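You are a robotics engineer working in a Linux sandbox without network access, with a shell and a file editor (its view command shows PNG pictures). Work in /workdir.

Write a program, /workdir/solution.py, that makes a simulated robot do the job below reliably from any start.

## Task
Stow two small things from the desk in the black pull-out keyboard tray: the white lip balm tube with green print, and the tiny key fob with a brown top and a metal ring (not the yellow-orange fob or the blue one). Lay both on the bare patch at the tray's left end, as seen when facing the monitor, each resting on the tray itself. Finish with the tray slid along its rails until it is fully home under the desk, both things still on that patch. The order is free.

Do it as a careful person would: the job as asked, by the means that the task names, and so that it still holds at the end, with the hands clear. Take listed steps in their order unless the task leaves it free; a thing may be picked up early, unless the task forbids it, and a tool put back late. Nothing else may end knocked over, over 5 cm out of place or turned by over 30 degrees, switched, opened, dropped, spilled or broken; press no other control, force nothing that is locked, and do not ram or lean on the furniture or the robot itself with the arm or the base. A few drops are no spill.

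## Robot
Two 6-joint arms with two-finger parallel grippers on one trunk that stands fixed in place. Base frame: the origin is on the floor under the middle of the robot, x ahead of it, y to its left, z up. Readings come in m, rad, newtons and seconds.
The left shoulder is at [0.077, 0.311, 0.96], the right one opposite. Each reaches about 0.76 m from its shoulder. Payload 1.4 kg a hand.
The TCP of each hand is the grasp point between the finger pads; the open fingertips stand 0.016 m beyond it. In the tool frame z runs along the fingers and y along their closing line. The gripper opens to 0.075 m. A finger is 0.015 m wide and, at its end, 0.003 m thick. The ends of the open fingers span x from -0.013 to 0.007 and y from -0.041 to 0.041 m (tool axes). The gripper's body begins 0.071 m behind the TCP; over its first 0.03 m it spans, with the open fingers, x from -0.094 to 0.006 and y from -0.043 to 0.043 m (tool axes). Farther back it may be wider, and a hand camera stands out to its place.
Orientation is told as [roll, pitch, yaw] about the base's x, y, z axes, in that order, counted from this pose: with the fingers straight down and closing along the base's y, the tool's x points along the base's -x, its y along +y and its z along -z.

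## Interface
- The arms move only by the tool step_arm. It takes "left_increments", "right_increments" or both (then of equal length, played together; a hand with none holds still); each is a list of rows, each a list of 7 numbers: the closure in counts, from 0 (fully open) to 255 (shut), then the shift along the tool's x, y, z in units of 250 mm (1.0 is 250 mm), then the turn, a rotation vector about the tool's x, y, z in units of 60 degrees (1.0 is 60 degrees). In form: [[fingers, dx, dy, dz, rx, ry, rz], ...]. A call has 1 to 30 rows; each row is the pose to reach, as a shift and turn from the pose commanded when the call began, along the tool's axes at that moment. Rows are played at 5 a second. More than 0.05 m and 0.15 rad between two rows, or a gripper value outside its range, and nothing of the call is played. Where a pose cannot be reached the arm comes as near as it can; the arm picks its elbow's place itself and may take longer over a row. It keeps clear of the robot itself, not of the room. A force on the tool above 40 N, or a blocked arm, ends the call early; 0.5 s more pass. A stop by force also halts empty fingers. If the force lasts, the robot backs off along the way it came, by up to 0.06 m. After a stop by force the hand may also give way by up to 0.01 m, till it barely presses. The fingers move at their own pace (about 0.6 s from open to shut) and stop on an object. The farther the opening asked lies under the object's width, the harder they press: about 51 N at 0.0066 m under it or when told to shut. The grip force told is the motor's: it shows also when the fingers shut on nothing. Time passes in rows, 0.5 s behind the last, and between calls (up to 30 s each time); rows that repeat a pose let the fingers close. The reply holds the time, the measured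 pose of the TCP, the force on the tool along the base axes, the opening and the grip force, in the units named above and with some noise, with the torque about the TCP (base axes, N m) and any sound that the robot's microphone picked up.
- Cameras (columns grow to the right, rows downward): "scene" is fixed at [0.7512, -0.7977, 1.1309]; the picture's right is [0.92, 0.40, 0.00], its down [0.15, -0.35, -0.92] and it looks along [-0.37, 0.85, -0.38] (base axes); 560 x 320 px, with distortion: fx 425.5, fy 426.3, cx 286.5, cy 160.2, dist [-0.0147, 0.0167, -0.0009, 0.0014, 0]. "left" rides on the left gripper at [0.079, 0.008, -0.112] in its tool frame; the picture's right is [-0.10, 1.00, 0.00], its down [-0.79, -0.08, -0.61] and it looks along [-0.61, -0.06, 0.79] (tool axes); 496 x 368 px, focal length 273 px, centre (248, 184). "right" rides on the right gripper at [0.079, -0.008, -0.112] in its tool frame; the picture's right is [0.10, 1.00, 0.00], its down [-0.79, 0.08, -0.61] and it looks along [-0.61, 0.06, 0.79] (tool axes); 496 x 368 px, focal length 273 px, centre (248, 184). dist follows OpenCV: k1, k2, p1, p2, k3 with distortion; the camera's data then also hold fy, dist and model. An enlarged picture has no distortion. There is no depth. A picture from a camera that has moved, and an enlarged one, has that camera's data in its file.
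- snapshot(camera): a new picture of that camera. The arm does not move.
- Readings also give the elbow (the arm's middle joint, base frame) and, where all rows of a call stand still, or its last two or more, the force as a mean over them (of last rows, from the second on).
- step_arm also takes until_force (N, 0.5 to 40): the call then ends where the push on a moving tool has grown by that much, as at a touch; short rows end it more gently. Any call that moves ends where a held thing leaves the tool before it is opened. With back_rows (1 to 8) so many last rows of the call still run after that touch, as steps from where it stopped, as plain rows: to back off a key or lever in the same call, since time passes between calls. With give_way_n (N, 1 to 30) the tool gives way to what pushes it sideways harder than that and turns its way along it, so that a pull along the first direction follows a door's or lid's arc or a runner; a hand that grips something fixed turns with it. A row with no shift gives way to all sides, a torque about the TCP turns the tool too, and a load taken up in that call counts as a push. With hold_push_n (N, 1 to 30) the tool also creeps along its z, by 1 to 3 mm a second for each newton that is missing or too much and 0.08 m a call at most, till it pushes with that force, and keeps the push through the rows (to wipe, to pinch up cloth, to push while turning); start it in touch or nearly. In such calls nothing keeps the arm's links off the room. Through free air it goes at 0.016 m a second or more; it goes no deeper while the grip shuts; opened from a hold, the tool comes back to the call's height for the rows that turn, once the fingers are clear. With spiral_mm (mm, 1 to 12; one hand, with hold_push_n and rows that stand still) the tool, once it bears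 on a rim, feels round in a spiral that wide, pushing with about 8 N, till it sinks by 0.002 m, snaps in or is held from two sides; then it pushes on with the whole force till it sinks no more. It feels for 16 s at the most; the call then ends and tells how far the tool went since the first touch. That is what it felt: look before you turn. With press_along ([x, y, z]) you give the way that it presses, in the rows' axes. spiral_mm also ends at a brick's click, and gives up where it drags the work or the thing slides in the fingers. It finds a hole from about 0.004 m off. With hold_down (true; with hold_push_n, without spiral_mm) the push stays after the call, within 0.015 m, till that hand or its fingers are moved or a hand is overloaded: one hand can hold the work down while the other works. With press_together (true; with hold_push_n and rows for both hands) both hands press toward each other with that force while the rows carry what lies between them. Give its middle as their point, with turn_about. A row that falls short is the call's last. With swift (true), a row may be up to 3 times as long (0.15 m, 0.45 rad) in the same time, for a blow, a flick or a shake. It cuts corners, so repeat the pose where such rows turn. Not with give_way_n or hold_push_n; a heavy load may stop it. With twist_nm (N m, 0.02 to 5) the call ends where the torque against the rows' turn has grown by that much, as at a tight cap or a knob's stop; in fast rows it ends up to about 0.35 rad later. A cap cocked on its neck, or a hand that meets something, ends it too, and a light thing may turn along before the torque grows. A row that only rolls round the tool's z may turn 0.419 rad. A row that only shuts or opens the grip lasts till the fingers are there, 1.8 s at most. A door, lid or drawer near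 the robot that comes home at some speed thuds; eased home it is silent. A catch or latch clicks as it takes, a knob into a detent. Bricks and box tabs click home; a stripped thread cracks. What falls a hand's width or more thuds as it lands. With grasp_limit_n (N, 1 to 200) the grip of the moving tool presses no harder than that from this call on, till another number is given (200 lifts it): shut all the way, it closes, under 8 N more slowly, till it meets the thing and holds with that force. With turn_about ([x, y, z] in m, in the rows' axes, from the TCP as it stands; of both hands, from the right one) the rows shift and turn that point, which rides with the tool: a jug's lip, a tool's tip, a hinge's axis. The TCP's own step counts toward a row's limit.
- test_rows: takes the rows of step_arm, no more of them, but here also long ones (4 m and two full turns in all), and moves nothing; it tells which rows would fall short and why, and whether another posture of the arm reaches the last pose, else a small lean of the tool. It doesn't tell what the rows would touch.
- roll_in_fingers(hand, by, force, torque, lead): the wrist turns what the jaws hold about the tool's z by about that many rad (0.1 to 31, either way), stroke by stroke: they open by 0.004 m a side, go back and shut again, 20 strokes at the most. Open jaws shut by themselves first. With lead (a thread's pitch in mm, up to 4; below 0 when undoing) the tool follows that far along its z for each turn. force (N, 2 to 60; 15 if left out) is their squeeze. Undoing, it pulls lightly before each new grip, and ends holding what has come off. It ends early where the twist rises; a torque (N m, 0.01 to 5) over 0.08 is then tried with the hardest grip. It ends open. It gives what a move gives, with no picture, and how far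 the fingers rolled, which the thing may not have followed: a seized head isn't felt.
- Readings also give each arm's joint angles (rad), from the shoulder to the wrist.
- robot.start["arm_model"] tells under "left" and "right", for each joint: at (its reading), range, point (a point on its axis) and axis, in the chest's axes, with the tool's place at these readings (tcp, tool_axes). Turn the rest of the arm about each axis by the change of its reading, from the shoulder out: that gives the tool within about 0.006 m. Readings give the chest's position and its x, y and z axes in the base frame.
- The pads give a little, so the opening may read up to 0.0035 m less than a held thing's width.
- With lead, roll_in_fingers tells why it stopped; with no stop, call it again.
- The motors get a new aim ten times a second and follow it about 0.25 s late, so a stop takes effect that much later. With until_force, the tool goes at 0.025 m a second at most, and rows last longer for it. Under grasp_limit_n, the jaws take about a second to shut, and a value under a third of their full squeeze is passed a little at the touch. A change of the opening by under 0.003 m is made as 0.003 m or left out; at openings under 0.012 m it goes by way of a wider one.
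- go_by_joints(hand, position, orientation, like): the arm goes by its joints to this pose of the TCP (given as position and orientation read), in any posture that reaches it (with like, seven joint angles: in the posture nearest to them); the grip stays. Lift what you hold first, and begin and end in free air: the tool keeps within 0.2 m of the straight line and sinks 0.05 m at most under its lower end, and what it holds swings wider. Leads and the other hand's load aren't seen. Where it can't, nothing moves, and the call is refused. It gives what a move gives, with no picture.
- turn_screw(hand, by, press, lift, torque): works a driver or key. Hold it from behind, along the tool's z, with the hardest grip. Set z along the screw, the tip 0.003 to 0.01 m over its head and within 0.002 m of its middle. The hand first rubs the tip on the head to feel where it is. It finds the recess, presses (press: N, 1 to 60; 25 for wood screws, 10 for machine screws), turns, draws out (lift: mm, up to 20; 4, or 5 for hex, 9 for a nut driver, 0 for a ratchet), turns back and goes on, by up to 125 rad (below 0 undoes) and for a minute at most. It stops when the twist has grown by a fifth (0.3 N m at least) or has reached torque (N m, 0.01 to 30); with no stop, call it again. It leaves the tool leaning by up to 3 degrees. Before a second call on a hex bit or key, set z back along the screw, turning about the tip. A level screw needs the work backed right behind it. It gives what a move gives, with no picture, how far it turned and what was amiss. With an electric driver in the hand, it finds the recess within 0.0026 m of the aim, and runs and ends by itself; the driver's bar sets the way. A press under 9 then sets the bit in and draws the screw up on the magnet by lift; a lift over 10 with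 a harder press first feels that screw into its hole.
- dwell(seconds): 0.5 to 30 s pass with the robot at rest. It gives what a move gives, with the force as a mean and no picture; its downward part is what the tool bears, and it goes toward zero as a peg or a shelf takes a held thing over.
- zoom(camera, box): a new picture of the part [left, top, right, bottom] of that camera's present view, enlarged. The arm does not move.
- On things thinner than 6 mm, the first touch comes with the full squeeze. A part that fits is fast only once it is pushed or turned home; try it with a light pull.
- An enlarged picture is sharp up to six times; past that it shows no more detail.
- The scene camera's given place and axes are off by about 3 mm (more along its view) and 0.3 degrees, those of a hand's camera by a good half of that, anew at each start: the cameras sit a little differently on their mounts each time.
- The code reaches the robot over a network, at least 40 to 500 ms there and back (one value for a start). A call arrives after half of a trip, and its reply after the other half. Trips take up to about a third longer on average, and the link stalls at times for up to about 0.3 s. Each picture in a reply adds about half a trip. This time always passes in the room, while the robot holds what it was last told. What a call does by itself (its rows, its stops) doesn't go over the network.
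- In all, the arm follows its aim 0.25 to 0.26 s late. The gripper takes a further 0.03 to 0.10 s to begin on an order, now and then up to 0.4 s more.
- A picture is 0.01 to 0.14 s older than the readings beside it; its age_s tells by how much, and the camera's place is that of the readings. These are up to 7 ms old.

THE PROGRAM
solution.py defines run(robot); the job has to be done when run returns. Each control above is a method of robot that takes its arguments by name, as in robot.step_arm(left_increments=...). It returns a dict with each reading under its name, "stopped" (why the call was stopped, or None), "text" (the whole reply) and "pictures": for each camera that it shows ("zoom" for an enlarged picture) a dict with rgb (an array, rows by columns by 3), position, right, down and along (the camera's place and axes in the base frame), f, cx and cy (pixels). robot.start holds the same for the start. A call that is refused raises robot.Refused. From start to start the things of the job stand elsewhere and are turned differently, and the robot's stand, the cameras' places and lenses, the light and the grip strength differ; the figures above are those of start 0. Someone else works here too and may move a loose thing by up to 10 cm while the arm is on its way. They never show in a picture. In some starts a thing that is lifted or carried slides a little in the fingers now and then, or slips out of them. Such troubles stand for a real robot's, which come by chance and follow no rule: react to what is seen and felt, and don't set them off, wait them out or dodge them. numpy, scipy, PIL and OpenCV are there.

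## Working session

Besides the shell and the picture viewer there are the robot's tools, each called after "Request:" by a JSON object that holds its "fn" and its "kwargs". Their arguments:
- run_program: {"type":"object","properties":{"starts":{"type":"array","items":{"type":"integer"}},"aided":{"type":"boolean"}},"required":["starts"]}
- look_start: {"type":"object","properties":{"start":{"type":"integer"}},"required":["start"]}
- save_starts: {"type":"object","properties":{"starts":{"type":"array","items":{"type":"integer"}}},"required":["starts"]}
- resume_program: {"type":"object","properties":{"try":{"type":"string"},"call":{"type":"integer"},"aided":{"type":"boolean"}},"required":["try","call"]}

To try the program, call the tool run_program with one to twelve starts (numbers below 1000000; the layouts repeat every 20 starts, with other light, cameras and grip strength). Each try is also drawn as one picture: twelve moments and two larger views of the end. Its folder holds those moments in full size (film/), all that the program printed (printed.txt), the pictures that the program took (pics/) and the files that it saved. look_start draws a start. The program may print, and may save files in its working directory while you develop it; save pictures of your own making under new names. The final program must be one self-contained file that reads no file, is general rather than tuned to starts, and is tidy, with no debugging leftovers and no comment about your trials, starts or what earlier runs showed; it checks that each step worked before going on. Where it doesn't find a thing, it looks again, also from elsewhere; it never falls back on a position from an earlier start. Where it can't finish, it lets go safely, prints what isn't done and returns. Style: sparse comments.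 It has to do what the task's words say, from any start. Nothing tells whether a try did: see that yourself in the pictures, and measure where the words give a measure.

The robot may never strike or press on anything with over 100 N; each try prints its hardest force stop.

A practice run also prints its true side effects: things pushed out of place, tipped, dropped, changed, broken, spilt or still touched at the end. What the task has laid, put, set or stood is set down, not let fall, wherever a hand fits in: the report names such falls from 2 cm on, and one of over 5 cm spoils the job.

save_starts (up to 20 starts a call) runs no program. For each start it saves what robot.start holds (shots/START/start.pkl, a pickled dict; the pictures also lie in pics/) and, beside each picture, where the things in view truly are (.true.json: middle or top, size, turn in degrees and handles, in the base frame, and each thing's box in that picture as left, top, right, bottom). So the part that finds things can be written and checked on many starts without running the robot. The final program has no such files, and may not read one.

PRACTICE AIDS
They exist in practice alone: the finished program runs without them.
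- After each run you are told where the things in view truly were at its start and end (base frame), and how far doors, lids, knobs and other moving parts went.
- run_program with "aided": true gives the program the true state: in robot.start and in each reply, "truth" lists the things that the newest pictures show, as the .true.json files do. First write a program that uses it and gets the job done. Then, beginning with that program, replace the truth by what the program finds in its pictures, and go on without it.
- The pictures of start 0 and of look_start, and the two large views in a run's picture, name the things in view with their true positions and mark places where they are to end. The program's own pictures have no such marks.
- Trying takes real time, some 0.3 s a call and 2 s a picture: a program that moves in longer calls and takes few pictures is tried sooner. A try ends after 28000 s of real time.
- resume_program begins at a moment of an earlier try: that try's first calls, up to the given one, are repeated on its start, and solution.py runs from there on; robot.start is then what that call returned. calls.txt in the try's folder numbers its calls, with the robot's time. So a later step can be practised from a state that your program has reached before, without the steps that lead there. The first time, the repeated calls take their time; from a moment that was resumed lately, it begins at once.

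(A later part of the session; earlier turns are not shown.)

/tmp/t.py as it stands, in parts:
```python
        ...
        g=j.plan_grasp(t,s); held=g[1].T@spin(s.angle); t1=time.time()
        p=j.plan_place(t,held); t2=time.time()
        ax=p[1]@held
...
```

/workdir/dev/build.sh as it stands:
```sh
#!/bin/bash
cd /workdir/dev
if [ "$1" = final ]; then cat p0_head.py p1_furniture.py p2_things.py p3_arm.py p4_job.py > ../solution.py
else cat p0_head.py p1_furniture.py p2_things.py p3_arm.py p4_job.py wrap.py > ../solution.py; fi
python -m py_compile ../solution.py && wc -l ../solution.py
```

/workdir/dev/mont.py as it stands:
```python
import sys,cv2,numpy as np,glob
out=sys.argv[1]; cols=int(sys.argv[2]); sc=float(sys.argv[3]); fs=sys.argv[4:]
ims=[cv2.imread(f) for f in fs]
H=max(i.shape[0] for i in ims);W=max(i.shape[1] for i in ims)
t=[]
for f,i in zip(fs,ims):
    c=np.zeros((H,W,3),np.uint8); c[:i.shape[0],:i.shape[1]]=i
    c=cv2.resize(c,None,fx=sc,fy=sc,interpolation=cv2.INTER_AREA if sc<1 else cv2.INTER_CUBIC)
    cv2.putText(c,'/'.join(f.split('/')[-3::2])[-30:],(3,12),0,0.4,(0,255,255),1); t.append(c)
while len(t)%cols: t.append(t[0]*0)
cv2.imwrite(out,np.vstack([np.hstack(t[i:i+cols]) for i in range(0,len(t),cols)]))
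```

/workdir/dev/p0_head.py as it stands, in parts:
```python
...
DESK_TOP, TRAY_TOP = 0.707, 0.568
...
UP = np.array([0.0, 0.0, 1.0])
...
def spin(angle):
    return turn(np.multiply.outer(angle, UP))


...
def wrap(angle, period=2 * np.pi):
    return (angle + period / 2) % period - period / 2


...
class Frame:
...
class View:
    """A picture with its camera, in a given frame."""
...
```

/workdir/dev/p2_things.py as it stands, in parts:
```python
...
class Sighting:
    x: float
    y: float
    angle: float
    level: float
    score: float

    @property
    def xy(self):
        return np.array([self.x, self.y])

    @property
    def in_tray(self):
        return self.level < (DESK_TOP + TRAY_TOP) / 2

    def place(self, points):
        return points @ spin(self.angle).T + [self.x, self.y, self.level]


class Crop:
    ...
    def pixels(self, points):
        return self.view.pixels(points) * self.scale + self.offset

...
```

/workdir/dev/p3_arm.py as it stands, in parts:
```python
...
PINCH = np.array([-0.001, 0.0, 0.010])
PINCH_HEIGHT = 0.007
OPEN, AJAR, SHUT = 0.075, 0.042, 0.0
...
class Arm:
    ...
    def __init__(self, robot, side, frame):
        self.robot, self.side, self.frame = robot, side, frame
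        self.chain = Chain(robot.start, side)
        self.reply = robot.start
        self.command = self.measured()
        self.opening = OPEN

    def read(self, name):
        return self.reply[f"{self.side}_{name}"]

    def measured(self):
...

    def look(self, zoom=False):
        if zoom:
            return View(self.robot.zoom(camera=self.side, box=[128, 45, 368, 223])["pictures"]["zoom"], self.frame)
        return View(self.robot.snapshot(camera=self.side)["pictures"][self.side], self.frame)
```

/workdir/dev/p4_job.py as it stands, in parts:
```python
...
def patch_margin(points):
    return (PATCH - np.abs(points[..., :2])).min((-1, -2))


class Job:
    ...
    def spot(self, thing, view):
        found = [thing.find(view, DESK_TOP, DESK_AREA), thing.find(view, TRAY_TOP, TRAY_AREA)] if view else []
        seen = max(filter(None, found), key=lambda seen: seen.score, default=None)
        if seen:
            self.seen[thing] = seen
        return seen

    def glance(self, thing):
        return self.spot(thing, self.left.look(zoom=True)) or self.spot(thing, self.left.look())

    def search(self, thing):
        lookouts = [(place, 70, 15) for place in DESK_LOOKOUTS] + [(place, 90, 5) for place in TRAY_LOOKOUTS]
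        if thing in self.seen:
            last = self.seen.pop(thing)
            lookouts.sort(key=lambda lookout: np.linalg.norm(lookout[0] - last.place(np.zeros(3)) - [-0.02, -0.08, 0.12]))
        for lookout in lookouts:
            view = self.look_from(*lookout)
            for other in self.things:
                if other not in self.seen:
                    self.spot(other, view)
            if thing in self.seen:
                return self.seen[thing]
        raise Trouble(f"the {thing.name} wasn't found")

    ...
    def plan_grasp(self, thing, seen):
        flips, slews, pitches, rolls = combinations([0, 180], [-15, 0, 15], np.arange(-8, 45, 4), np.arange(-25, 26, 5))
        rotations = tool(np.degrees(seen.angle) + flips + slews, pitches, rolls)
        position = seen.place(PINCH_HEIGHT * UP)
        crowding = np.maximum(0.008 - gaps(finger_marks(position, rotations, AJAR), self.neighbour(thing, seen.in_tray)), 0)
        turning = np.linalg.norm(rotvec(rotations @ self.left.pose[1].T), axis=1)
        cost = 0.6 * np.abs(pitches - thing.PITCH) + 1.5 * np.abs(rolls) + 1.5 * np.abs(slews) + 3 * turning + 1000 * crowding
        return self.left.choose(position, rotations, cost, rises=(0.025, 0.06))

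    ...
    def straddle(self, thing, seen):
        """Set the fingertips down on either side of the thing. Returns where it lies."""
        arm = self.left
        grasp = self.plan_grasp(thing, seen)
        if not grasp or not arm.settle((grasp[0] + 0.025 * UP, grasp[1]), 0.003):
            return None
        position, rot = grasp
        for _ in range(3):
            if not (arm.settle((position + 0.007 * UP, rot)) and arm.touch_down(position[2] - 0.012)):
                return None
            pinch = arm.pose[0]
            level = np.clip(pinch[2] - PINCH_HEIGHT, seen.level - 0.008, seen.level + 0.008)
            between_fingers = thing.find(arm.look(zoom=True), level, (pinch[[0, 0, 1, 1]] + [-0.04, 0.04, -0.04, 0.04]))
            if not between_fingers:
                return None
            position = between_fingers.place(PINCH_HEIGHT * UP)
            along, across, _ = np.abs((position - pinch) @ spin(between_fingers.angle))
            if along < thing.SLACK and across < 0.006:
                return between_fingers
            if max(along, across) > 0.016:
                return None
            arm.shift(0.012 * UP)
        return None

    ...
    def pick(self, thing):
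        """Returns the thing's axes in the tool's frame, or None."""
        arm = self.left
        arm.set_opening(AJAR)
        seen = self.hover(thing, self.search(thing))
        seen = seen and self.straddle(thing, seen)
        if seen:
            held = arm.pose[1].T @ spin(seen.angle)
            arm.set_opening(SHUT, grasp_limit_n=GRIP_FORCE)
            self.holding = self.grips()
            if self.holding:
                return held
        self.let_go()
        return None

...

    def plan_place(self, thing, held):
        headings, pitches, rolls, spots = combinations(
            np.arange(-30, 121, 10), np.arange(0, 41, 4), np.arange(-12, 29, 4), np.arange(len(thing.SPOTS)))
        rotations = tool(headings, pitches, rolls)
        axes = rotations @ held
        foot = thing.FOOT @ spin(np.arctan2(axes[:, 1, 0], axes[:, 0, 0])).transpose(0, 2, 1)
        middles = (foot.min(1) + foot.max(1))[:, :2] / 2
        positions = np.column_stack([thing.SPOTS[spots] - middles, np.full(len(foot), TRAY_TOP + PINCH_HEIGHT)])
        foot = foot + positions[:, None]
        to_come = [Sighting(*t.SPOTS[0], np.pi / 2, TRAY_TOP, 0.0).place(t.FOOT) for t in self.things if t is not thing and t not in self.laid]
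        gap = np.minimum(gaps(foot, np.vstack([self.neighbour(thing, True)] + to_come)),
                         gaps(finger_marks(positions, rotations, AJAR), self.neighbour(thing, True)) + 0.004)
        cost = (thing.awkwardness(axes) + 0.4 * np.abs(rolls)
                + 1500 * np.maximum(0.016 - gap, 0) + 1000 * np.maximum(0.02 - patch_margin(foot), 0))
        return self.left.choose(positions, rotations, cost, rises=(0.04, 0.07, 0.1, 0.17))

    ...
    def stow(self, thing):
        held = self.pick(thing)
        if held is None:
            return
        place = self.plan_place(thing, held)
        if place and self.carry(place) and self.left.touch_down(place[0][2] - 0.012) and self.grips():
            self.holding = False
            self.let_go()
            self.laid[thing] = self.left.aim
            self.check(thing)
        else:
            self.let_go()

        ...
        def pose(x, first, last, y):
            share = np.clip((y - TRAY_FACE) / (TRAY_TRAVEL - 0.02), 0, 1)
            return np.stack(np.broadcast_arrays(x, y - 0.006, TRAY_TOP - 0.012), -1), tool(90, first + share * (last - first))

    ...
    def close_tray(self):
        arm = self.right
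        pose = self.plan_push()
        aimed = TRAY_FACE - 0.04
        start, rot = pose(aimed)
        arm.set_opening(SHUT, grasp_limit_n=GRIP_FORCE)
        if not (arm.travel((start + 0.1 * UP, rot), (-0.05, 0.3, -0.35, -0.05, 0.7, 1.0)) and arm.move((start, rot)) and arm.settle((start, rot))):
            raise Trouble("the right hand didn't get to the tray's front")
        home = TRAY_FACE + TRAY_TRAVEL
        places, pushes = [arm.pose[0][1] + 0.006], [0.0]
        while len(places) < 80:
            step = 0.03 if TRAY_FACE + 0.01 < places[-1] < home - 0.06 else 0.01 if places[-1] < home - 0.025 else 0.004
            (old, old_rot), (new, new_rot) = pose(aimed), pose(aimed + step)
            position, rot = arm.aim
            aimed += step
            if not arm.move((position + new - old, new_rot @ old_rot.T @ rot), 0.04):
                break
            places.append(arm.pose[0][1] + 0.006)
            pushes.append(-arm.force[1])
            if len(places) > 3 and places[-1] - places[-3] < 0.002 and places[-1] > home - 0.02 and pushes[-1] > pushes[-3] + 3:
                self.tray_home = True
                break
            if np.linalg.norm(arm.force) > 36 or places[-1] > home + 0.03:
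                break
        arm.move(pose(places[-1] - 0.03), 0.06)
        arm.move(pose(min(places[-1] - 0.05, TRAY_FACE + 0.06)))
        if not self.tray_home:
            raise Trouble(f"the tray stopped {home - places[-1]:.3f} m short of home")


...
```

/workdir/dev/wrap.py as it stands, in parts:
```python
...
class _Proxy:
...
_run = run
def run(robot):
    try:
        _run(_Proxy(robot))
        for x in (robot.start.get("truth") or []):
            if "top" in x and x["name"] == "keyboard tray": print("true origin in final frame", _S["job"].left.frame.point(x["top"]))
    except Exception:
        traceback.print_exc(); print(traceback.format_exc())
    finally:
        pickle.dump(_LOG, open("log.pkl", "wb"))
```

```bash
cd /workdir; head -70 runs/006_start4/printed.txt; ls runs/006_start4/pics/*.png
```

```text
[1 t3.9] travel([ 0.0763 -0.3138  0.97  ](45,-0,-0)) -> True @[ 0.0782 -0.3147  0.9691](45,-0,0) d[-2.  1.  1.] F[ 1.  2. -0.] w0.075
[2 t9.1] travel([-0.03  -0.105  0.635](90,5,5)) -> True @[-0.0274 -0.1047  0.6391](90,5,5) d[-3. -0. -4.] F[-13.   4.   4.] w0.075
find_tray [-0.013 -0.002] (0.8606340885162354, np.float64(-0.07), np.float64(-0.123), np.float64(0.0))
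[3 t9.1] locate_tray() -> None
[4 t11.2] set_opening(0.042) -> True @[-0.0137 -0.1029  0.6393](90,5,6) d[-3. -0. -4.] F[1. 0. 1.] w0.0419 |fob [-0.2537  0.2575  0.712 ] yaw -103 tilt 3
[5 t15.3] travel([-0.2   0.04  0.85](70,15,-0)) -> True @[-0.1979  0.0369  0.8473](70,15,0) d[-2.  3.  3.] F[ 3. -0. -1.] w0.0419
[6 t15.3] spot(key fob, view) -> S(-0.2458 0.2700 -104 lv0.7070 sc0.88) |fob [-0.2396  0.2645  0.72  ] yaw -103 tilt 3 |balm [-0.1607  0.1366  0.715 ] yaw 93 tilt 90
[6 t15.3] spot(lip balm, view) -> S(-0.1647 0.1448 91 lv0.7070 sc0.99) |fob [-0.2396  0.2645  0.72  ] yaw -103 tilt 3 |balm [-0.1607  0.1366  0.715 ] yaw 93 tilt 90
[7 t19.6] travel([-0.2458  0.27    0.794 ](76,20,0)) -> True @[-0.2493  0.2671  0.7951](76,20,-0) d[ 4.  3. -1.] F[-4. -3.  0.] w0.0419
[8 t19.6] spot(key fob, view) -> S(-0.2441 0.2643 168 lv0.7070 sc0.93) |fob [-0.2396  0.2645  0.72  ] yaw -103 tilt 3 |balm [-0.1607  0.1366  0.715 ] yaw 93 tilt 90
[9 t26.4] travel([-0.2441  0.2643  0.754 ](-12,16,-0)) -> True @[-0.2448  0.2637  0.7563](-12,16,-0) d[ 1.  1. -2.] F[-3. -3.  2.] w0.0419
[10 t26.4] spot(key fob, view) -> S(-0.2430 0.2652 -102 lv0.7070 sc0.95) |fob [-0.2396  0.2645  0.72  ] yaw -103 tilt 3 |balm [-0.1607  0.1366  0.715 ] yaw 93 tilt 90
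[11 t33.4] travel([-0.243   0.2652  0.754 ](78,20,0)) -> True @[-0.2449  0.2644  0.753 ](78,20,0) d[2. 1. 1.] F[-2. -1. -0.] w0.0419
[12 t33.4] spot(key fob, view) -> S(-0.2425 0.2628 -102 lv0.7070 sc0.91) |fob [-0.2396  0.2645  0.72  ] yaw -103 tilt 3 |balm [-0.1607  0.1366  0.715 ] yaw 93 tilt 90
[12 t33.4] hover(key fob, S(-0.2458 0.2700 -104 lv0.7070 sc0.88)) -> S(-0.2425 0.2628 -102 lv0.7070 sc0.91)
[15 t37.7] settle([-0.2425  0.2628  0.739 ](78,20,-0), 0.003) -> True @[-0.2427  0.2626  0.7386](79,20,-0) d[-3. -2. -5.] F[-1. -1.  1.] w0.0419
[17 t40.3] settle([-0.2425  0.2628  0.721 ](78,20,-0)) -> True @[-0.2433  0.2617  0.7197](79,20,-0) d[-1.  1. -2.] F[-2. -2.  2.] w0.0419
[23 t46.7] touch_down(0.702) -> True @[-0.2432  0.2627  0.713 ](78,20,-0) d[-1. -0. -8.] F[-2. -4.  6.] w0.0419 |fob [-0.2396  0.2645  0.72  ] yaw -103 tilt 3 |balm [-0.1607  0.1366  0.715 ] yaw 93 tilt 90
[24 t46.7] straddle(key fob, S(-0.2425 0.2628 -102 lv0.7070 sc0.91)) -> S(-0.2424 0.2640 -111 lv0.7060 sc0.91) |fob [-0.2396  0.2645  0.72  ] yaw -103 tilt 3 |balm [-0.1607  0.1366  0.715 ] yaw 93 tilt 90
[25 t50.8] set_opening(0.0) -> True @[-0.2414  0.2669  0.713 ](78,21,0) d[-3. -4. -8.] F[-0. -1.  5.] w0.0142 |fob [-0.241   0.2645  0.72  ] yaw -102 tilt 3 |balm [-0.1607  0.1366  0.715 ] yaw 93 tilt 90
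[25 t50.8] plan_place(key fob) -> [ 0.0215 -0.0124  0.575 ](0,32,-0) cpu1.4
[27 t55.9] settle([-0.2414  0.2669  0.757 ](78,21,0), 0.008) -> True @[-0.2411  0.2662  0.7561](78,21,0) d[4. 3. 5.] F[ 4.  2. -3.] w0.0142
[28 t61.5] travel([-0.015  0.108  0.765](0,32,-0), (-0.39, -0.02, 0.108, 0.3, 0.7669999999999999, 0.7969999999999999)) -> True @[-0.0153  0.1109  0.769 ](1,32,-0) d[ 0. -3. -4.] F[-6. -1. -0.] w0.0142
[33 t72.4] settle([ 0.0215 -0.0124  0.582 ](0,32,-0)) -> True @[ 0.0218 -0.0124  0.5807](-0,32,-0) d[-5.  0. -7.] F[ 5. -0. -2.] w0.0141
[33 t72.4] carry([ 0.0215 -0.0124  0.575 ](0,32,-0)) -> True
[36 t75.8] touch_down(0.563) -> True @[ 0.022  -0.0114  0.5809](-0,32,-0) d[ -5.  -1. -10.] F[-0. -1.  3.] w0.0141 |fob [ 0.0193 -0.0112  0.583 ] yaw 179 tilt 4
[37 t79.1] set_opening(0.042) -> True @[ 0.0218 -0.012   0.5808](-0,32,-0) d[ -5.  -0. -10.] F[ 2. -0. -1.] w0.0421 |fob [ 0.0207 -0.0112  0.581 ] yaw 179 tilt 3
[38 t81.0] let_go() -> None |fob [ 0.0207 -0.0112  0.581 ] yaw 179 tilt 3
[39 t82.1] travel([ 0.0167 -0.012   0.6211](-0,31,0)) -> True @[ 0.0149 -0.0113  0.6153](-0,31,-0) d[ 2. -1.  6.] F[ 4. -0. -3.] w0.0421
[40 t82.1] spot(key fob, view) -> S(0.0247 -0.0113 -179 lv0.5680 sc0.88) |fob [ 0.0207 -0.0112  0.581 ] yaw 179 tilt 3
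[40 t82.1] check(key fob) -> True |fob [ 0.0207 -0.0112  0.581 ] yaw 179 tilt 3
[41 t83.9] set_opening(0.042) -> True @[ 0.0149 -0.0113  0.6154](-0,31,-0) d[ 2. -1.  6.] F[ 4.  1. -4.] w0.0421 |fob [ 0.0207 -0.0112  0.581 ] yaw 179 tilt 3
[42 t89.1] travel([-0.2   0.04  0.85](70,15,-0)) -> True @[-0.199   0.0384  0.8476](69,15,0) d[-1.  2.  2.] F[ 6. -1.  0.] w0.0421
[43 t89.1] spot(lip balm, view) -> S(-0.1649 0.1444 91 lv0.7070 sc0.99) |fob [ 0.0207 -0.0112  0.581 ] yaw 179 tilt 3 |balm [-0.1607  0.1366  0.715 ] yaw 93 tilt 90
[44 t92.1] travel([-0.1649  0.1444  0.794 ](91,12,0)) -> True @[-0.1684  0.1441  0.7955](90,12,0) d[ 3.  0. -2.] F[-3. -2.  2.] w0.0421
[45 t92.1] spot(lip balm, view) -> S(-0.1645 0.1525 91 lv0.7070 sc0.88) |fob [ 0.0207 -0.0112  0.581 ] yaw 179 tilt 3 |balm [-0.1607  0.1366  0.715 ] yaw 93 tilt 90
[46 t94.4] travel([-0.1645  0.1525  0.754 ](91,12,-0)) -> True @[-0.1608  0.1528  0.7583](91,12,1) d[-4. -0. -4.] F[-1. -0.  2.] w0.0421
[47 t94.4] spot(lip balm, view) -> S(-0.1637 0.1456 91 lv0.7070 sc0.95) |fob [ 0.0207 -0.0112  0.581 ] yaw 179 tilt 3 |balm [-0.1607  0.1366  0.715 ] yaw 93 tilt 90
[47 t94.4] hover(lip balm, S(-0.1649 0.1444 91 lv0.7070 sc0.99)) -> S(-0.1637 0.1456 91 lv0.7070 sc0.95)
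[48 t96.6] settle([-0.1637  0.1456  0.739 ](91,12,0), 0.003) -> True @[-0.1661  0.1479  0.7395](91,12,-0) d[-1. -3. -5.] F[-2. -1.  2.] w0.0421
[50 t99.2] settle([-0.1637  0.1456  0.721 ](91,12,0)) -> True @[-0.1622  0.1452  0.7204](91,12,0) d[-0. -2. -4.] F[-3.  1.  3.] w0.0421
[55 t104.5] touch_down(0.702) -> True @[-0.1606  0.1451  0.7143](91,12,1) d[-2. -2. -7.] F[-1. -0.  2.] w0.0422 |fob [ 0.0207 -0.0112  0.581 ] yaw 179 tilt 3 |balm [-0.1607  0.1366  0.715 ] yaw 93 tilt 90
[56 t104.5] straddle(lip balm, S(-0.1637 0.1456 91 lv0.7070 sc0.95)) -> S(-0.1620 0.1397 91 lv0.7073 sc0.97) |fob [ 0.0207 -0.0112  0.581 ] yaw 179 tilt 3 |balm [-0.1607  0.1366  0.715 ] yaw 93 tilt 90
[57 t110.0] set_opening(0.0) -> True @[-0.1685  0.1445  0.7135](91,12,-1) d[ 6. -1. -6.] F[-5. -2.  5.] w0.015 |fob [ 0.0207 -0.0112  0.581 ] yaw 179 tilt 3 |balm [-0.1679  0.1354  0.715 ] yaw 92 tilt 90
[57 t110.0] plan_place(lip balm) -> [-0.02  -0.03   0.575](90,12,4)
[59 t114.0] settle([-0.1685  0.1445  0.757 ](91,12,-1), 0.008) -> True @[-0.1691  0.1439  0.7573](92,12,-1) d[5. 0. 7.] F[ 0.  1. -2.] w0.015
[60 t116.5] travel([-0.015  0.108  0.765](90,12,4), (-0.39, -0.02, 0.108, 0.3, 0.7669999999999999, 0.7969999999999999)) -> True @[-0.0166  0.1097  0.7696](90,12,4) d[ 2. -2. -5.] F[-12.  -0.   0.] w0.015
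[67 t130.3] settle([-0.02  -0.03   0.582](90,12,4)) -> True @[-0.0193 -0.0295  0.582 ](90,12,4) d[-1.  0. -1.] F[-12.   1.   5.] w0.015
[67 t130.3] carry([-0.02  -0.03   0.575](90,12,4)) -> True
[72 t137.3] touch_down(0.563) -> True @[-0.0162 -0.0299  0.5788](90,12,5) d[-4.  1. -7.] F[10. -2. -2.] w0.015 |fob [ 0.0207 -0.0112  0.581 ] yaw 179 tilt 3 |balm [-0.0175 -0.038   0.576 ] yaw 90 tilt 90
[73 t140.2] set_opening(0.042) -> True @[-0.0142 -0.0302  0.5803](90,12,5) d[-6.  1. -9.] F[ 5. -1. -1.] w0.0419 |fob [ 0.0207 -0.0112  0.581 ] yaw 179 tilt 3 |balm [-0.0161 -0.038   0.576 ] yaw 90 tilt 90
[74 t142.1] let_go() -> None |fob [ 0.0207 -0.0112  0.581 ] yaw 179 tilt 3 |balm [-0.0161 -0.038   0.576 ] yaw 90 tilt 90
[75 t143.2] travel([-0.0201 -0.0292  0.6216](90,12,4)) -> True @[-0.0244 -0.0286  0.6144](90,12,3) d[ 4. -1.  7.] F[ 5. -1. -3.] w0.0419
[76 t143.2] spot(lip balm, view) -> S(-0.0161 -0.0328 89 lv0.5680 sc0.99) |fob [ 0.0207 -0.0112  0.581 ] yaw 179 tilt 3 |balm [-0.0161 -0.038   0.576 ] yaw 90 tilt 90
[76 t143.2] check(lip balm) -> True |fob [ 0.0207 -0.0112  0.581 ] yaw 179 tilt 3 |balm [-0.0161 -0.038   0.576 ] yaw 90 tilt 90
[77 t144.9] travel([-0.0201 -0.0292  0.6216](90,12,4)) -> True @[-0.0244 -0.0286  0.6145](90,12,3) d[ 4. -1.  7.] F[ 4. -1. -2.] w0.0419
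[78 t144.9] spot(lip balm, view) -> S(-0.0161 -0.0328 89 lv0.5680 sc0.99) |fob [ 0.0207 -0.0112  0.581 ] yaw 179 tilt 3 |balm [-0.0161 -0.038   0.576 ] yaw 90 tilt 90
[78 t144.9] check(lip balm) -> True |fob [ 0.0207 -0.0112  0.581 ] yaw 179 tilt 3 |balm [-0.0161 -0.038   0.576 ] yaw 90 tilt 90
[80 t153.9] travel([ 0.0167 -0.012   0.6211](-0,31,0)) -> True @[ 0.0183 -0.0117  0.627 ](-0,31,-0) d[-2. -0. -6.] F[-4. -0.  1.] w0.0419 cpu1.3
[81 t153.9] spot(key fob, view) -> S(0.0248 -0.0099 179 lv0.5680 sc0.87) |fob [ 0.0207 -0.0112  0.581 ] yaw 179 tilt 3 |balm [-0.0161 -0.038   0.576 ] yaw 90 tilt 90
[81 t153.9] check(key fob) -> True |fob [ 0.0207 -0.0112  0.581 ] yaw 179 tilt 3 |balm [-0.0161 -0.038   0.576 ] yaw 90 tilt 90 cpu1.4
[83 t163.8] travel([-0.3   0.05  0.88](70,10,-0)) -> True @[-0.297   0.0494  0.8805](70,10,0) d[-3.  1. -1.] F[-0.  0. -1.] w0.0419 cpu1.3
[84 t169.8] set_opening(0.0) -> True @[ 0.0901 -0.3129  0.9698](45,-0,0) d[-1.  1.  0.] F[2. 1. 0.] w0.0 |fob [ 0.0207 -0.0112  0.581 ] yaw 179 tilt 3 |balm [-0.0161 -0.038   0.576 ] yaw 90 tilt 90
[85 t174.5] travel([ 0.14  -0.16   0.656](90,48,-0), (-0.05, 0.3, -0.35, -0.05, 0.7, 1.0)) -> True @[ 0.1424 -0.1611  0.659 ](90,48,0) d[-2.  1. -3.] F[-2. -1.  4.] w0.0
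  push [86] @[ 0.1426 -0.1617  0.5569](90,48,0) d[-3.  2. -1.] F[0. 0. 4.] tray 0.24
  push [87] @[ 0.1418 -0.1604  0.5564](90,48,1) d[-4.  2. -1.] F[ 1. -2.  3.] tray 0.24
[87 t177.8] settle([ 0.14  -0.16   0.556](90,48,-0)) -> True @[ 0.1418 -0.1604  0.5564](90,48,1) d[-4.  2. -1.] F[ 1. -2.  3.] w0.0
  push [88] @[ 0.1391 -0.1482  0.5571](91,48,0) d[-2. -0. -2.] F[ 1. -0.  0.] tray 0.24
  push [89] @[ 0.1376 -0.1374  0.5571](90,48,-0) d[-0. -1. -2.] F[ 1. -1.  5.] tray 0.24
  push [90] @[ 0.139  -0.1282  0.5573](91,49,0) d[-2. -0. -2.] F[-1. -1.  2.] tray 0.24
runs/006_start4/pics/000_left.png
runs/006_start4/pics/000_right.png
runs/006_start4/pics/000_scene.png
runs/006_start4/pics/004_left.png
runs/006_start4/pics/008_left.png
runs/006_start4/pics/010_zoom.png
runs/006_start4/pics/013_zoom.png
runs/006_start4/pics/016_zoom.png
runs/006_start4/pics/030_zoom.png
runs/006_start4/pics/052_zoom.png
runs/006_start4/pics/056_left.png
runs/006_start4/pics/058_zoom.png
runs/006_start4/pics/061_zoom.png
runs/006_start4/pics/071_zoom.png
runs/006_start4/pics/096_zoom.png
runs/006_start4/pics/098_zoom.png
runs/006_start4/pics/102_zoom.png
```

View /workdir/runs/006_start4/film.png

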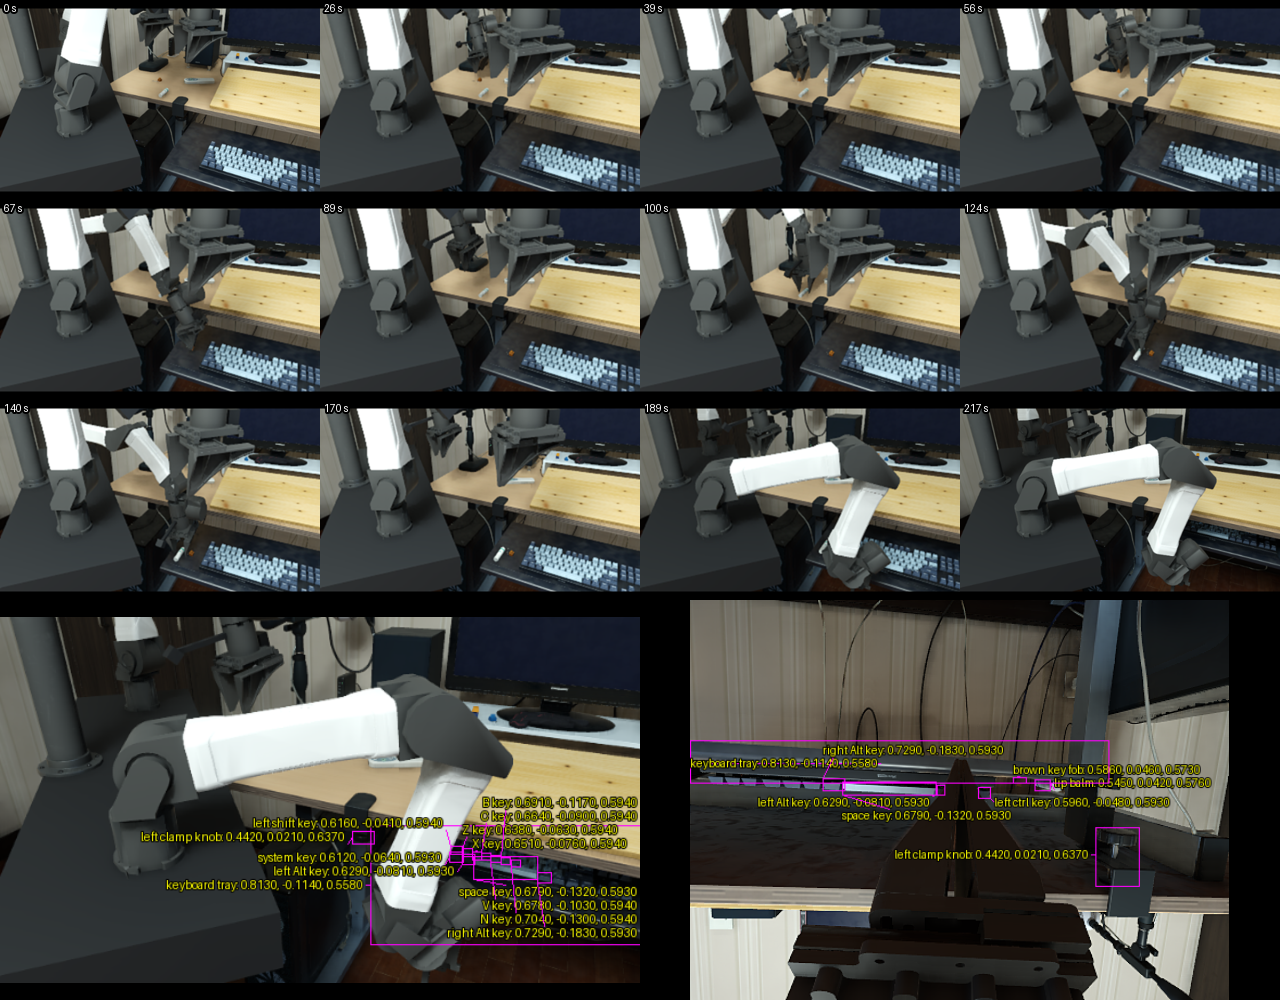

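```bash
cd /workdir; python dev/mont.py v/m.png 3 1 runs/006_start4/pics/{004_left,008_left,010_zoom,013_zoom,016_zoom,030_zoom,052_zoom,058_zoom,071_zoom,096_zoom,102_zoom,061_zoom}.png
```

```text
(no output)
```

View /workdir/v/m.png

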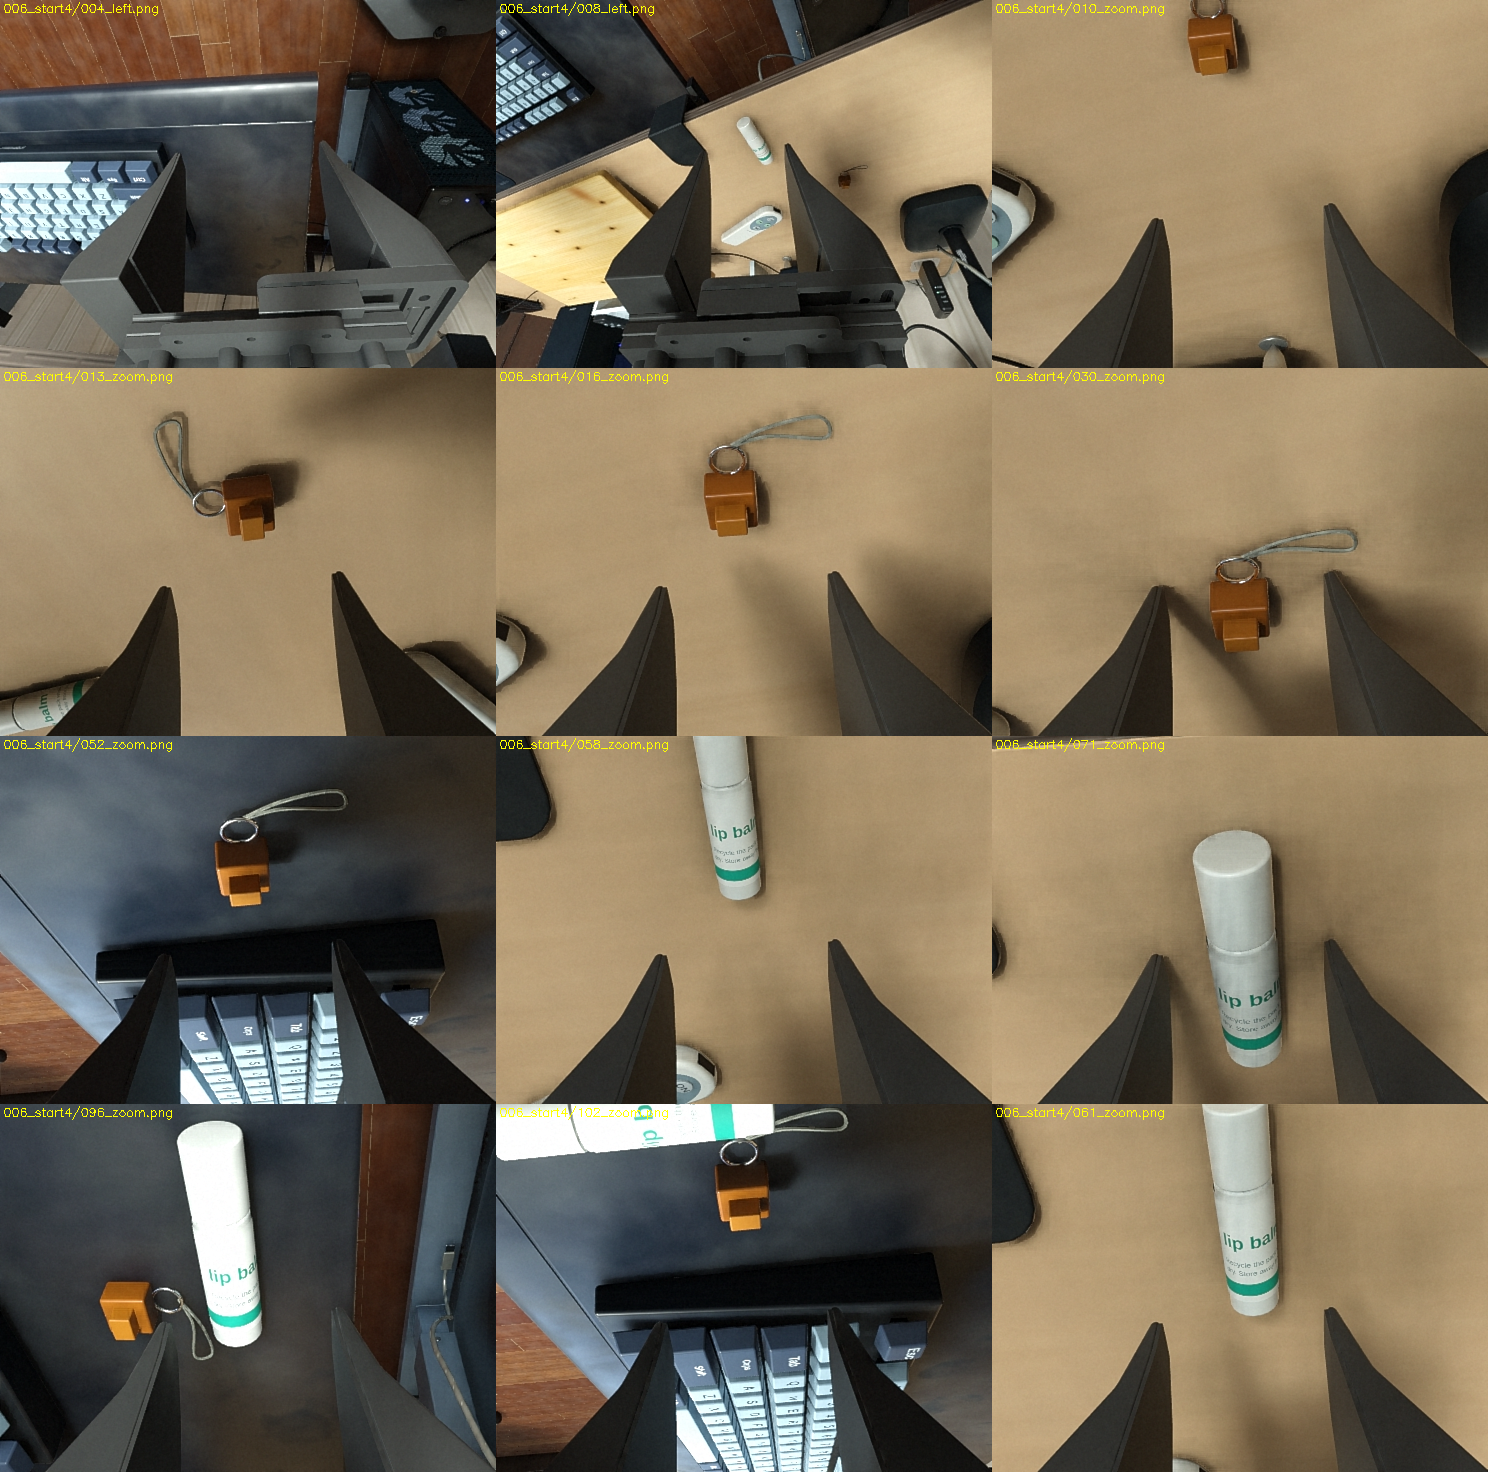

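```bash
cd /workdir; python - <<'E'
p='dev/p3_arm.py'; s=open(p).read()
a=s.index("    def look(self")
s=s[:a]+'''    def look(self, at=None):
        """A picture from the hand's camera; enlarged round a point if one is given."""
        if at is None:
            return View(self.robot.snapshot(camera=self.side)["pictures"][self.side], self.frame)
        position, rot = self.pose
        size = np.array(self.camera.rgb.shape[1::-1])
        corner = np.clip(self.camera.pixels((at - position) @ rot) - size / 4, 0, size / 2)
        box = [int(value) for value in (*corner, *(corner + size / 2))]
        return View(self.robot.zoom(camera=self.side, box=box)["pictures"]["zoom"], self.frame)


'''
s=s.replace('''        self.opening = OPEN

''','''        self.opening = OPEN
        tcp, rot = self.command
        self.camera = View(robot.start["pictures"][side], Frame(tcp + rot @ PINCH, rot))

''')
open(p,'w').write(s)
p='dev/p2_things.py'; s=open(p).read()
s=s.replace('''    @property
    def in_tray''','''    @property
    def middle(self):
        return np.array([self.x, self.y, self.level + PINCH_HEIGHT])

    @property
    def in_tray''')
open(p,'w').write(s)
p='dev/p4_job.py'; s=open(p).read()
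s=s.replace("self.spot(thing, self.left.look(zoom=True)) or","self.spot(thing, self.left.look(self.seen[thing].middle)) or")
s=s.replace("arm.look(zoom=True)","arm.look(pinch)")
s=s.replace("last.place(np.zeros(3))","last.middle").replace("position = seen.place(PINCH_HEIGHT * UP)","position = seen.middle").replace("between_fingers.place(PINCH_HEIGHT * UP)","between_fingers.middle")
s=s.replace('''        """Returns the thing's axes in the tool's frame, or None."""''','''        """Returns the thing's axes in the tool's frame and how far its middle lies along its x from the pinch, or None."""''')
s=s.replace('''            held = arm.pose[1].T @ spin(seen.angle)
''','''            pinch, rot = arm.pose
            held = rot.T @ spin(seen.angle), (seen.middle - pinch) @ spin(seen.angle)[:, 0]
''')
s=s.replace('''    def plan_place(self, thing, held):''','''    def plan_place(self, thing, held, offset):
        """The hand's pose for setting the thing down, and how the thing will lie.\"\"\"''')
s=s.replace('''        foot = thing.FOOT @ spin(np.arctan2(axes[:, 1, 0], axes[:, 0, 0])).transpose(0, 2, 1)''','''        foot = (thing.FOOT + [offset, 0.0, 0.0]) @ spin(np.arctan2(axes[:, 1, 0], axes[:, 0, 0])).transpose(0, 2, 1)''')
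s=s.replace('''        """The hand's pose for setting the thing down, and how the thing will lie."""
''','')
s=s.replace("+ 1500 * np.maximum(0.016 - gap, 0) + 1000 * np.maximum(0.02 - patch_margin(foot), 0))","+ 1200 * np.maximum(0.022 - gap, 0) + 800 * np.maximum(0.022 - patch_margin(foot), 0))")
s=s.replace("self.plan_place(thing, held)","self.plan_place(thing, *held)")
s=s.replace('''            self.laid[thing] = self.left.aim
''','''            self.laid[thing] = self.left.aim
            self.seen[thing] = Sighting(*place[0][:2], 0.0, TRAY_TOP, 0.0)
''')
s=s.replace("new_rot @ old_rot.T @ rot), 0.04):","new_rot @ old_rot.T @ rot), 1.3 * step):")
open(p,'w').write(s)
p='dev/wrap.py'; s=open(p).read()
s=s.replace('''        _run(_Proxy(robot))
''','''        import contextlib, io
        buf = io.StringIO()
        try:
            with contextlib.redirect_stdout(buf):
                _run(_Proxy(robot))
        finally:
            open("trace.txt", "w").write(buf.getvalue())
            print("\\n".join([l for l in buf.getvalue().split("\\n") if l.startswith(("   !!", "Done", "Not done")) or "-> False" in l or ("-> None" in l and "let_go" not in l and "locate_" not in l)][-12:])[-1500:])
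''')
open(p,'w').write(s)
E
dev/build.sh; python /tmp/t.py 2>&1 | tail -3; sed -i 's/j.plan_place(t,held)/j.plan_place(t,held,0.0)/' /tmp/t.py; python /tmp/t.py | cut -c1-330
```

```text
1006 ../solution.py
  File "/tmp/t.py", line 19, in <module>
    p=j.plan_place(t,held); t2=time.time()
TypeError: Job.plan_place() missing 1 required positional argument: 'offset'
0 base [-0.5982 -0.0057]  e(0,32,-0)| [-0.3571  0.1529](12,20,-0) c0.034 -> [ 0.007 -0.009](0,32,-0) c0.030 g12.718 m0.019 way1 0.2s 4.0s e(100,12,16)| [-0.168  0.137](90,12,-0) c0.035 -> [-0.026 -0.042](100,12,16) c0.026 g0.020 m0.014 way1 0.2s 0.4s | push 0.04 (90,48,-0) (90,84,-0)
1 base [-0.5481 -0.0559]  e(0,28,-8)| [-0.3082  0.229 ](64,20,-0) c0.034 -> [0.0175 0.0098](0,28,-8) c0.027 g12.697 m0.026 way1 0.2s 1.7s e(91,12,9)| [-0.168  0.137](90,12,-0) c0.035 -> [-0.026 -0.042](90,12,4) c0.033 g0.026 m0.015 way1 0.2s 0.5s | push 0.06 (90,48,-0) (90,78,0)
2 base [-0.498   0.0438]  e(-10,24,-0)| [-0.2052  0.256 ](31,20,-0) c0.034 -> [ 0.0104 -0.0076](-10,24,-0) c0.028 g12.715 m0.021 way1 0.2s 2.3s e(90,12,-0)| [-0.168  0.137](90,12,-0) c0.035 -> [-0.026 -0.042](90,12,-0) c0.035 g0.020 m0.015 way1 0.2s 0.7s | push 0.18 (90,48,-0) (90,84,-0)
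3 base [-0.5482 -0.0559]  e(0,28,-8)| [-0.3176  0.2396](130,20,-0) c0.032 -> [0.0175 0.0098](0,28,-8) c0.027 g12.697 m0.026 way1 0.2s 1.6s e(91,12,9)| [-0.168  0.137](90,12,-0) c0.035 -> [-0.026 -0.042](90,12,4) c0.033 g0.026 m0.015 way1 0.2s 0.5s | push 0.04 (90,48,-0) (90,78,0)
4 base [-0.5481  0.0444]  e(0,28,-8)| [-0.248   0.2611](77,20,-0) c0.034 -> [0.0175 0.0098](0,28,-8) c0.027 g12.697 m0.026 way1 0.2s 1.7s e(90,12,4)| [-0.168  0.137](90,12,-0) c0.035 -> [-0.026 -0.042](90,12,4) c0.033 g0.026 m0.015 way1 0.2s 0.5s | push 0.12 (90,48,-0) (90,84,-0)
5 base [-0.5983 -0.0056]  e(0,36,-8)| [-0.2254  0.1302](-36,20,0) c0.034 -> [0.0175 0.0099](0,36,-8) c0.025 g12.697 m0.026 way1 0.2s 2.7s e(90,12,16)| [-0.168  0.137](90,12,-0) c0.035 -> [-0.026 -0.042](90,12,16) c0.026 g0.026 m0.015 way1 0.3s 0.5s | push 0.04 (90,48,-0) (90,84,-0)
6 base [-0.5474 -0.0056]  e(-10,24,-0)| [-0.2236  0.1195](102,20,-0) c0.034 -> [ 0.0104 -0.0076](-10,24,-0) c0.028 g12.715 m0.021 way1 0.2s 2.3s e(90,12,4)| [-0.168  0.137](90,12,-0) c0.035 -> [-0.026 -0.042](90,12,4) c0.033 g0.019 m0.015 way1 0.2s 0.6s | push 0.06 (90,48,-0) (90,84,-0)
7 base [-0.5483 -0.0561]  e(0,28,-8)| [-0.2354  0.2727](78,20,-0) c0.034 -> [0.0175 0.0098](0,28,-8) c0.027 g12.697 m0.026 way1 0.2s 1.9s e(91,12,9)| [-0.168  0.137](90,12,-0) c0.035 -> [-0.026 -0.042](90,12,4) c0.033 g0.026 m0.015 way1 0.2s 0.5s | push 0.04 (90,48,-0) (90,78,0)
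8 base [-0.5479  0.0446]  e(-10,24,-0)| [-0.2431  0.1028](110,20,-0) c0.034 -> [ 0.0104 -0.0076](-10,24,-0) c0.028 g12.715 m0.021 way1 0.2s 2.6s e(90,12,4)| [-0.168  0.137](90,12,-0) c0.035 -> [-0.026 -0.042](90,12,4) c0.033 g0.019 m0.015 way1 0.2s 0.5s | push 0.12 (90,48,-0) (90,84,-0)
9 base [-0.4973 -0.0559]  e(0,20,-4)| [-0.2299  0.165 ](74,20,-0) c0.034 -> [0.0173 0.0094](0,20,-4) c0.022 g12.698 m0.027 way1 0.2s 2.0s e(90,12,-0)| [-0.168  0.137](90,12,-0) c0.035 -> [-0.026 -0.042](90,12,-0) c0.035 g0.026 m0.015 way1 0.2s 0.7s | push 0.06 (90,48,-0) (90,81,0)
10 base [-0.4977 -0.0057]  e(-10,24,-0)| [-0.2352  0.2517](37,20,-0) c0.034 -> [ 0.0104 -0.0076](-10,24,-0) c0.028 g12.715 m0.021 way1 0.2s 2.4s e(90,12,-0)| [-0.168  0.137](90,12,-0) c0.035 -> [-0.026 -0.042](90,12,-0) c0.035 g0.020 m0.015 way1 0.2s 0.8s | push 0.1 (90,40,0) (90,84,-0)
11 base [-0.4971 -0.056 ]  e(0,12,-0)| [-0.3053  0.2606](24,4,-0) c0.024 -> [0.017 0.009](0,12,-0) c0.017 g12.698 m0.027 way1 0.2s 2.3s e(90,12,-0)| [-0.168  0.137](90,12,-0) c0.035 -> [-0.02  -0.042](90,12,-0) c0.035 g0.022 m0.015 way1 0.2s 0.8s | push 0.06 (90,48,-0) (90,81,0)
12 base [-0.4978  0.0437]  e(-20,4,-12)| [-0.3029  0.2828](2,-4,-0) c0.031 -> [-0.0017  0.0165](-20,4,-12) c0.026 g12.701 m0.035 way1 0.1s 1.8s e(90,12,-0)| [-0.168  0.137](90,12,-0) c0.035 -> [-0.026 -0.042](90,12,-0) c0.035 g0.022 m0.015 way1 0.2s 0.6s | push 0.18 (90,48,-0) (90,84,-0)
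13 base [-0.5475 -0.0059]  e(0,28,-8)| [-0.1878  0.2748](1,20,0) c0.034 -> [0.0175 0.0098](0,28,-8) c0.027 g12.697 m0.026 way1 0.2s 2.0s e(90,12,4)| [-0.168  0.137](90,12,-0) c0.035 -> [-0.026 -0.042](90,12,4) c0.033 g0.026 m0.015 way1 0.2s 0.5s | push 0.06 (90,48,-0) (90,84,-0)
14 base [-0.5983 -0.0057]  e(-10,36,-4)| [-0.2382  0.158 ](109,20,-0) c0.034 -> [ 0.0221 -0.0022](-10,36,-4) c0.026 g12.703 m0.021 way1 0.2s 2.6s e(90,12,16)| [-0.168  0.137](90,12,-0) c0.035 -> [-0.026 -0.042](90,12,16) c0.026 g0.024 m0.015 way1 0.2s 0.4s | push 0.04 (90,48,-0) (90,84,-0)
15 base [-0.5474 -0.0057]  e(0,28,-8)| [-0.2486  0.2519](-33,20,-0) c0.030 -> [0.0175 0.0098](0,28,-8) c0.027 g12.697 m0.026 way1 0.2s 1.6s e(90,12,4)| [-0.168  0.137](90,12,-0) c0.035 -> [-0.026 -0.042](90,12,4) c0.033 g0.026 m0.015 way1 0.2s 0.5s | push 0.06 (90,48,-0) (90,84,-0)
16 base [-0.548  -0.0557]  e(-10,32,0)| [-0.3679  0.253 ](162,32,-0) c0.020 -> [ 0.0104 -0.0376](-10,32,0) c0.030 g12.736 m0.018 way1 0.2s 2.4s e(91,12,9)| [-0.168  0.137](90,12,-0) c0.035 -> [-0.02 -0.03](90,12,4) c0.026 g0.014 m0.024 way1 0.2s 0.5s | push 0.04 (90,48,-0) (90,78,0)
17 base [-0.5979 -0.0055]  e(0,32,-0)| [-0.2956  0.249 ](50,24,-0) c0.033 -> [ 0.007 -0.009](0,32,-0) c0.030 g12.718 m0.019 way1 0.2s 3.3s e(100,12,16)| [-0.168  0.137](90,12,-0) c0.035 -> [-0.026 -0.042](100,12,16) c0.026 g0.020 m0.014 way1 0.2s 0.4s | push 0.04 (90,48,-0) (90,84,-0)
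18 base [-0.5473 -0.0055]  e(-10,24,-0)| [-0.3252  0.1682](-1,20,-0) c0.034 -> [ 0.0104 -0.0076](-10,24,-0) c0.028 g12.715 m0.021 way1 0.2s 2.3s e(90,12,4)| [-0.168  0.137](90,12,-0) c0.035 -> [-0.026 -0.042](90,12,4) c0.033 g0.019 m0.015 way1 0.2s 0.5s | push 0.06 (90,48,-0) (90,84,-0)
19 base [-0.5474  0.0438]  e(0,24,-4)| [-0.3501  0.1743](84,16,-0) c0.026 -> [0.0172 0.0093](0,24,-4) c0.022 g12.698 m0.027 way1 0.2s 1.8s e(90,12,4)| [-0.168  0.137](90,12,-0) c0.035 -> [-0.026 -0.042](90,12,4) c0.033 g0.026 m0.015 way1 0.2s 0.5s | push 0.12 (90,48,-0) (90,84,-0)
```

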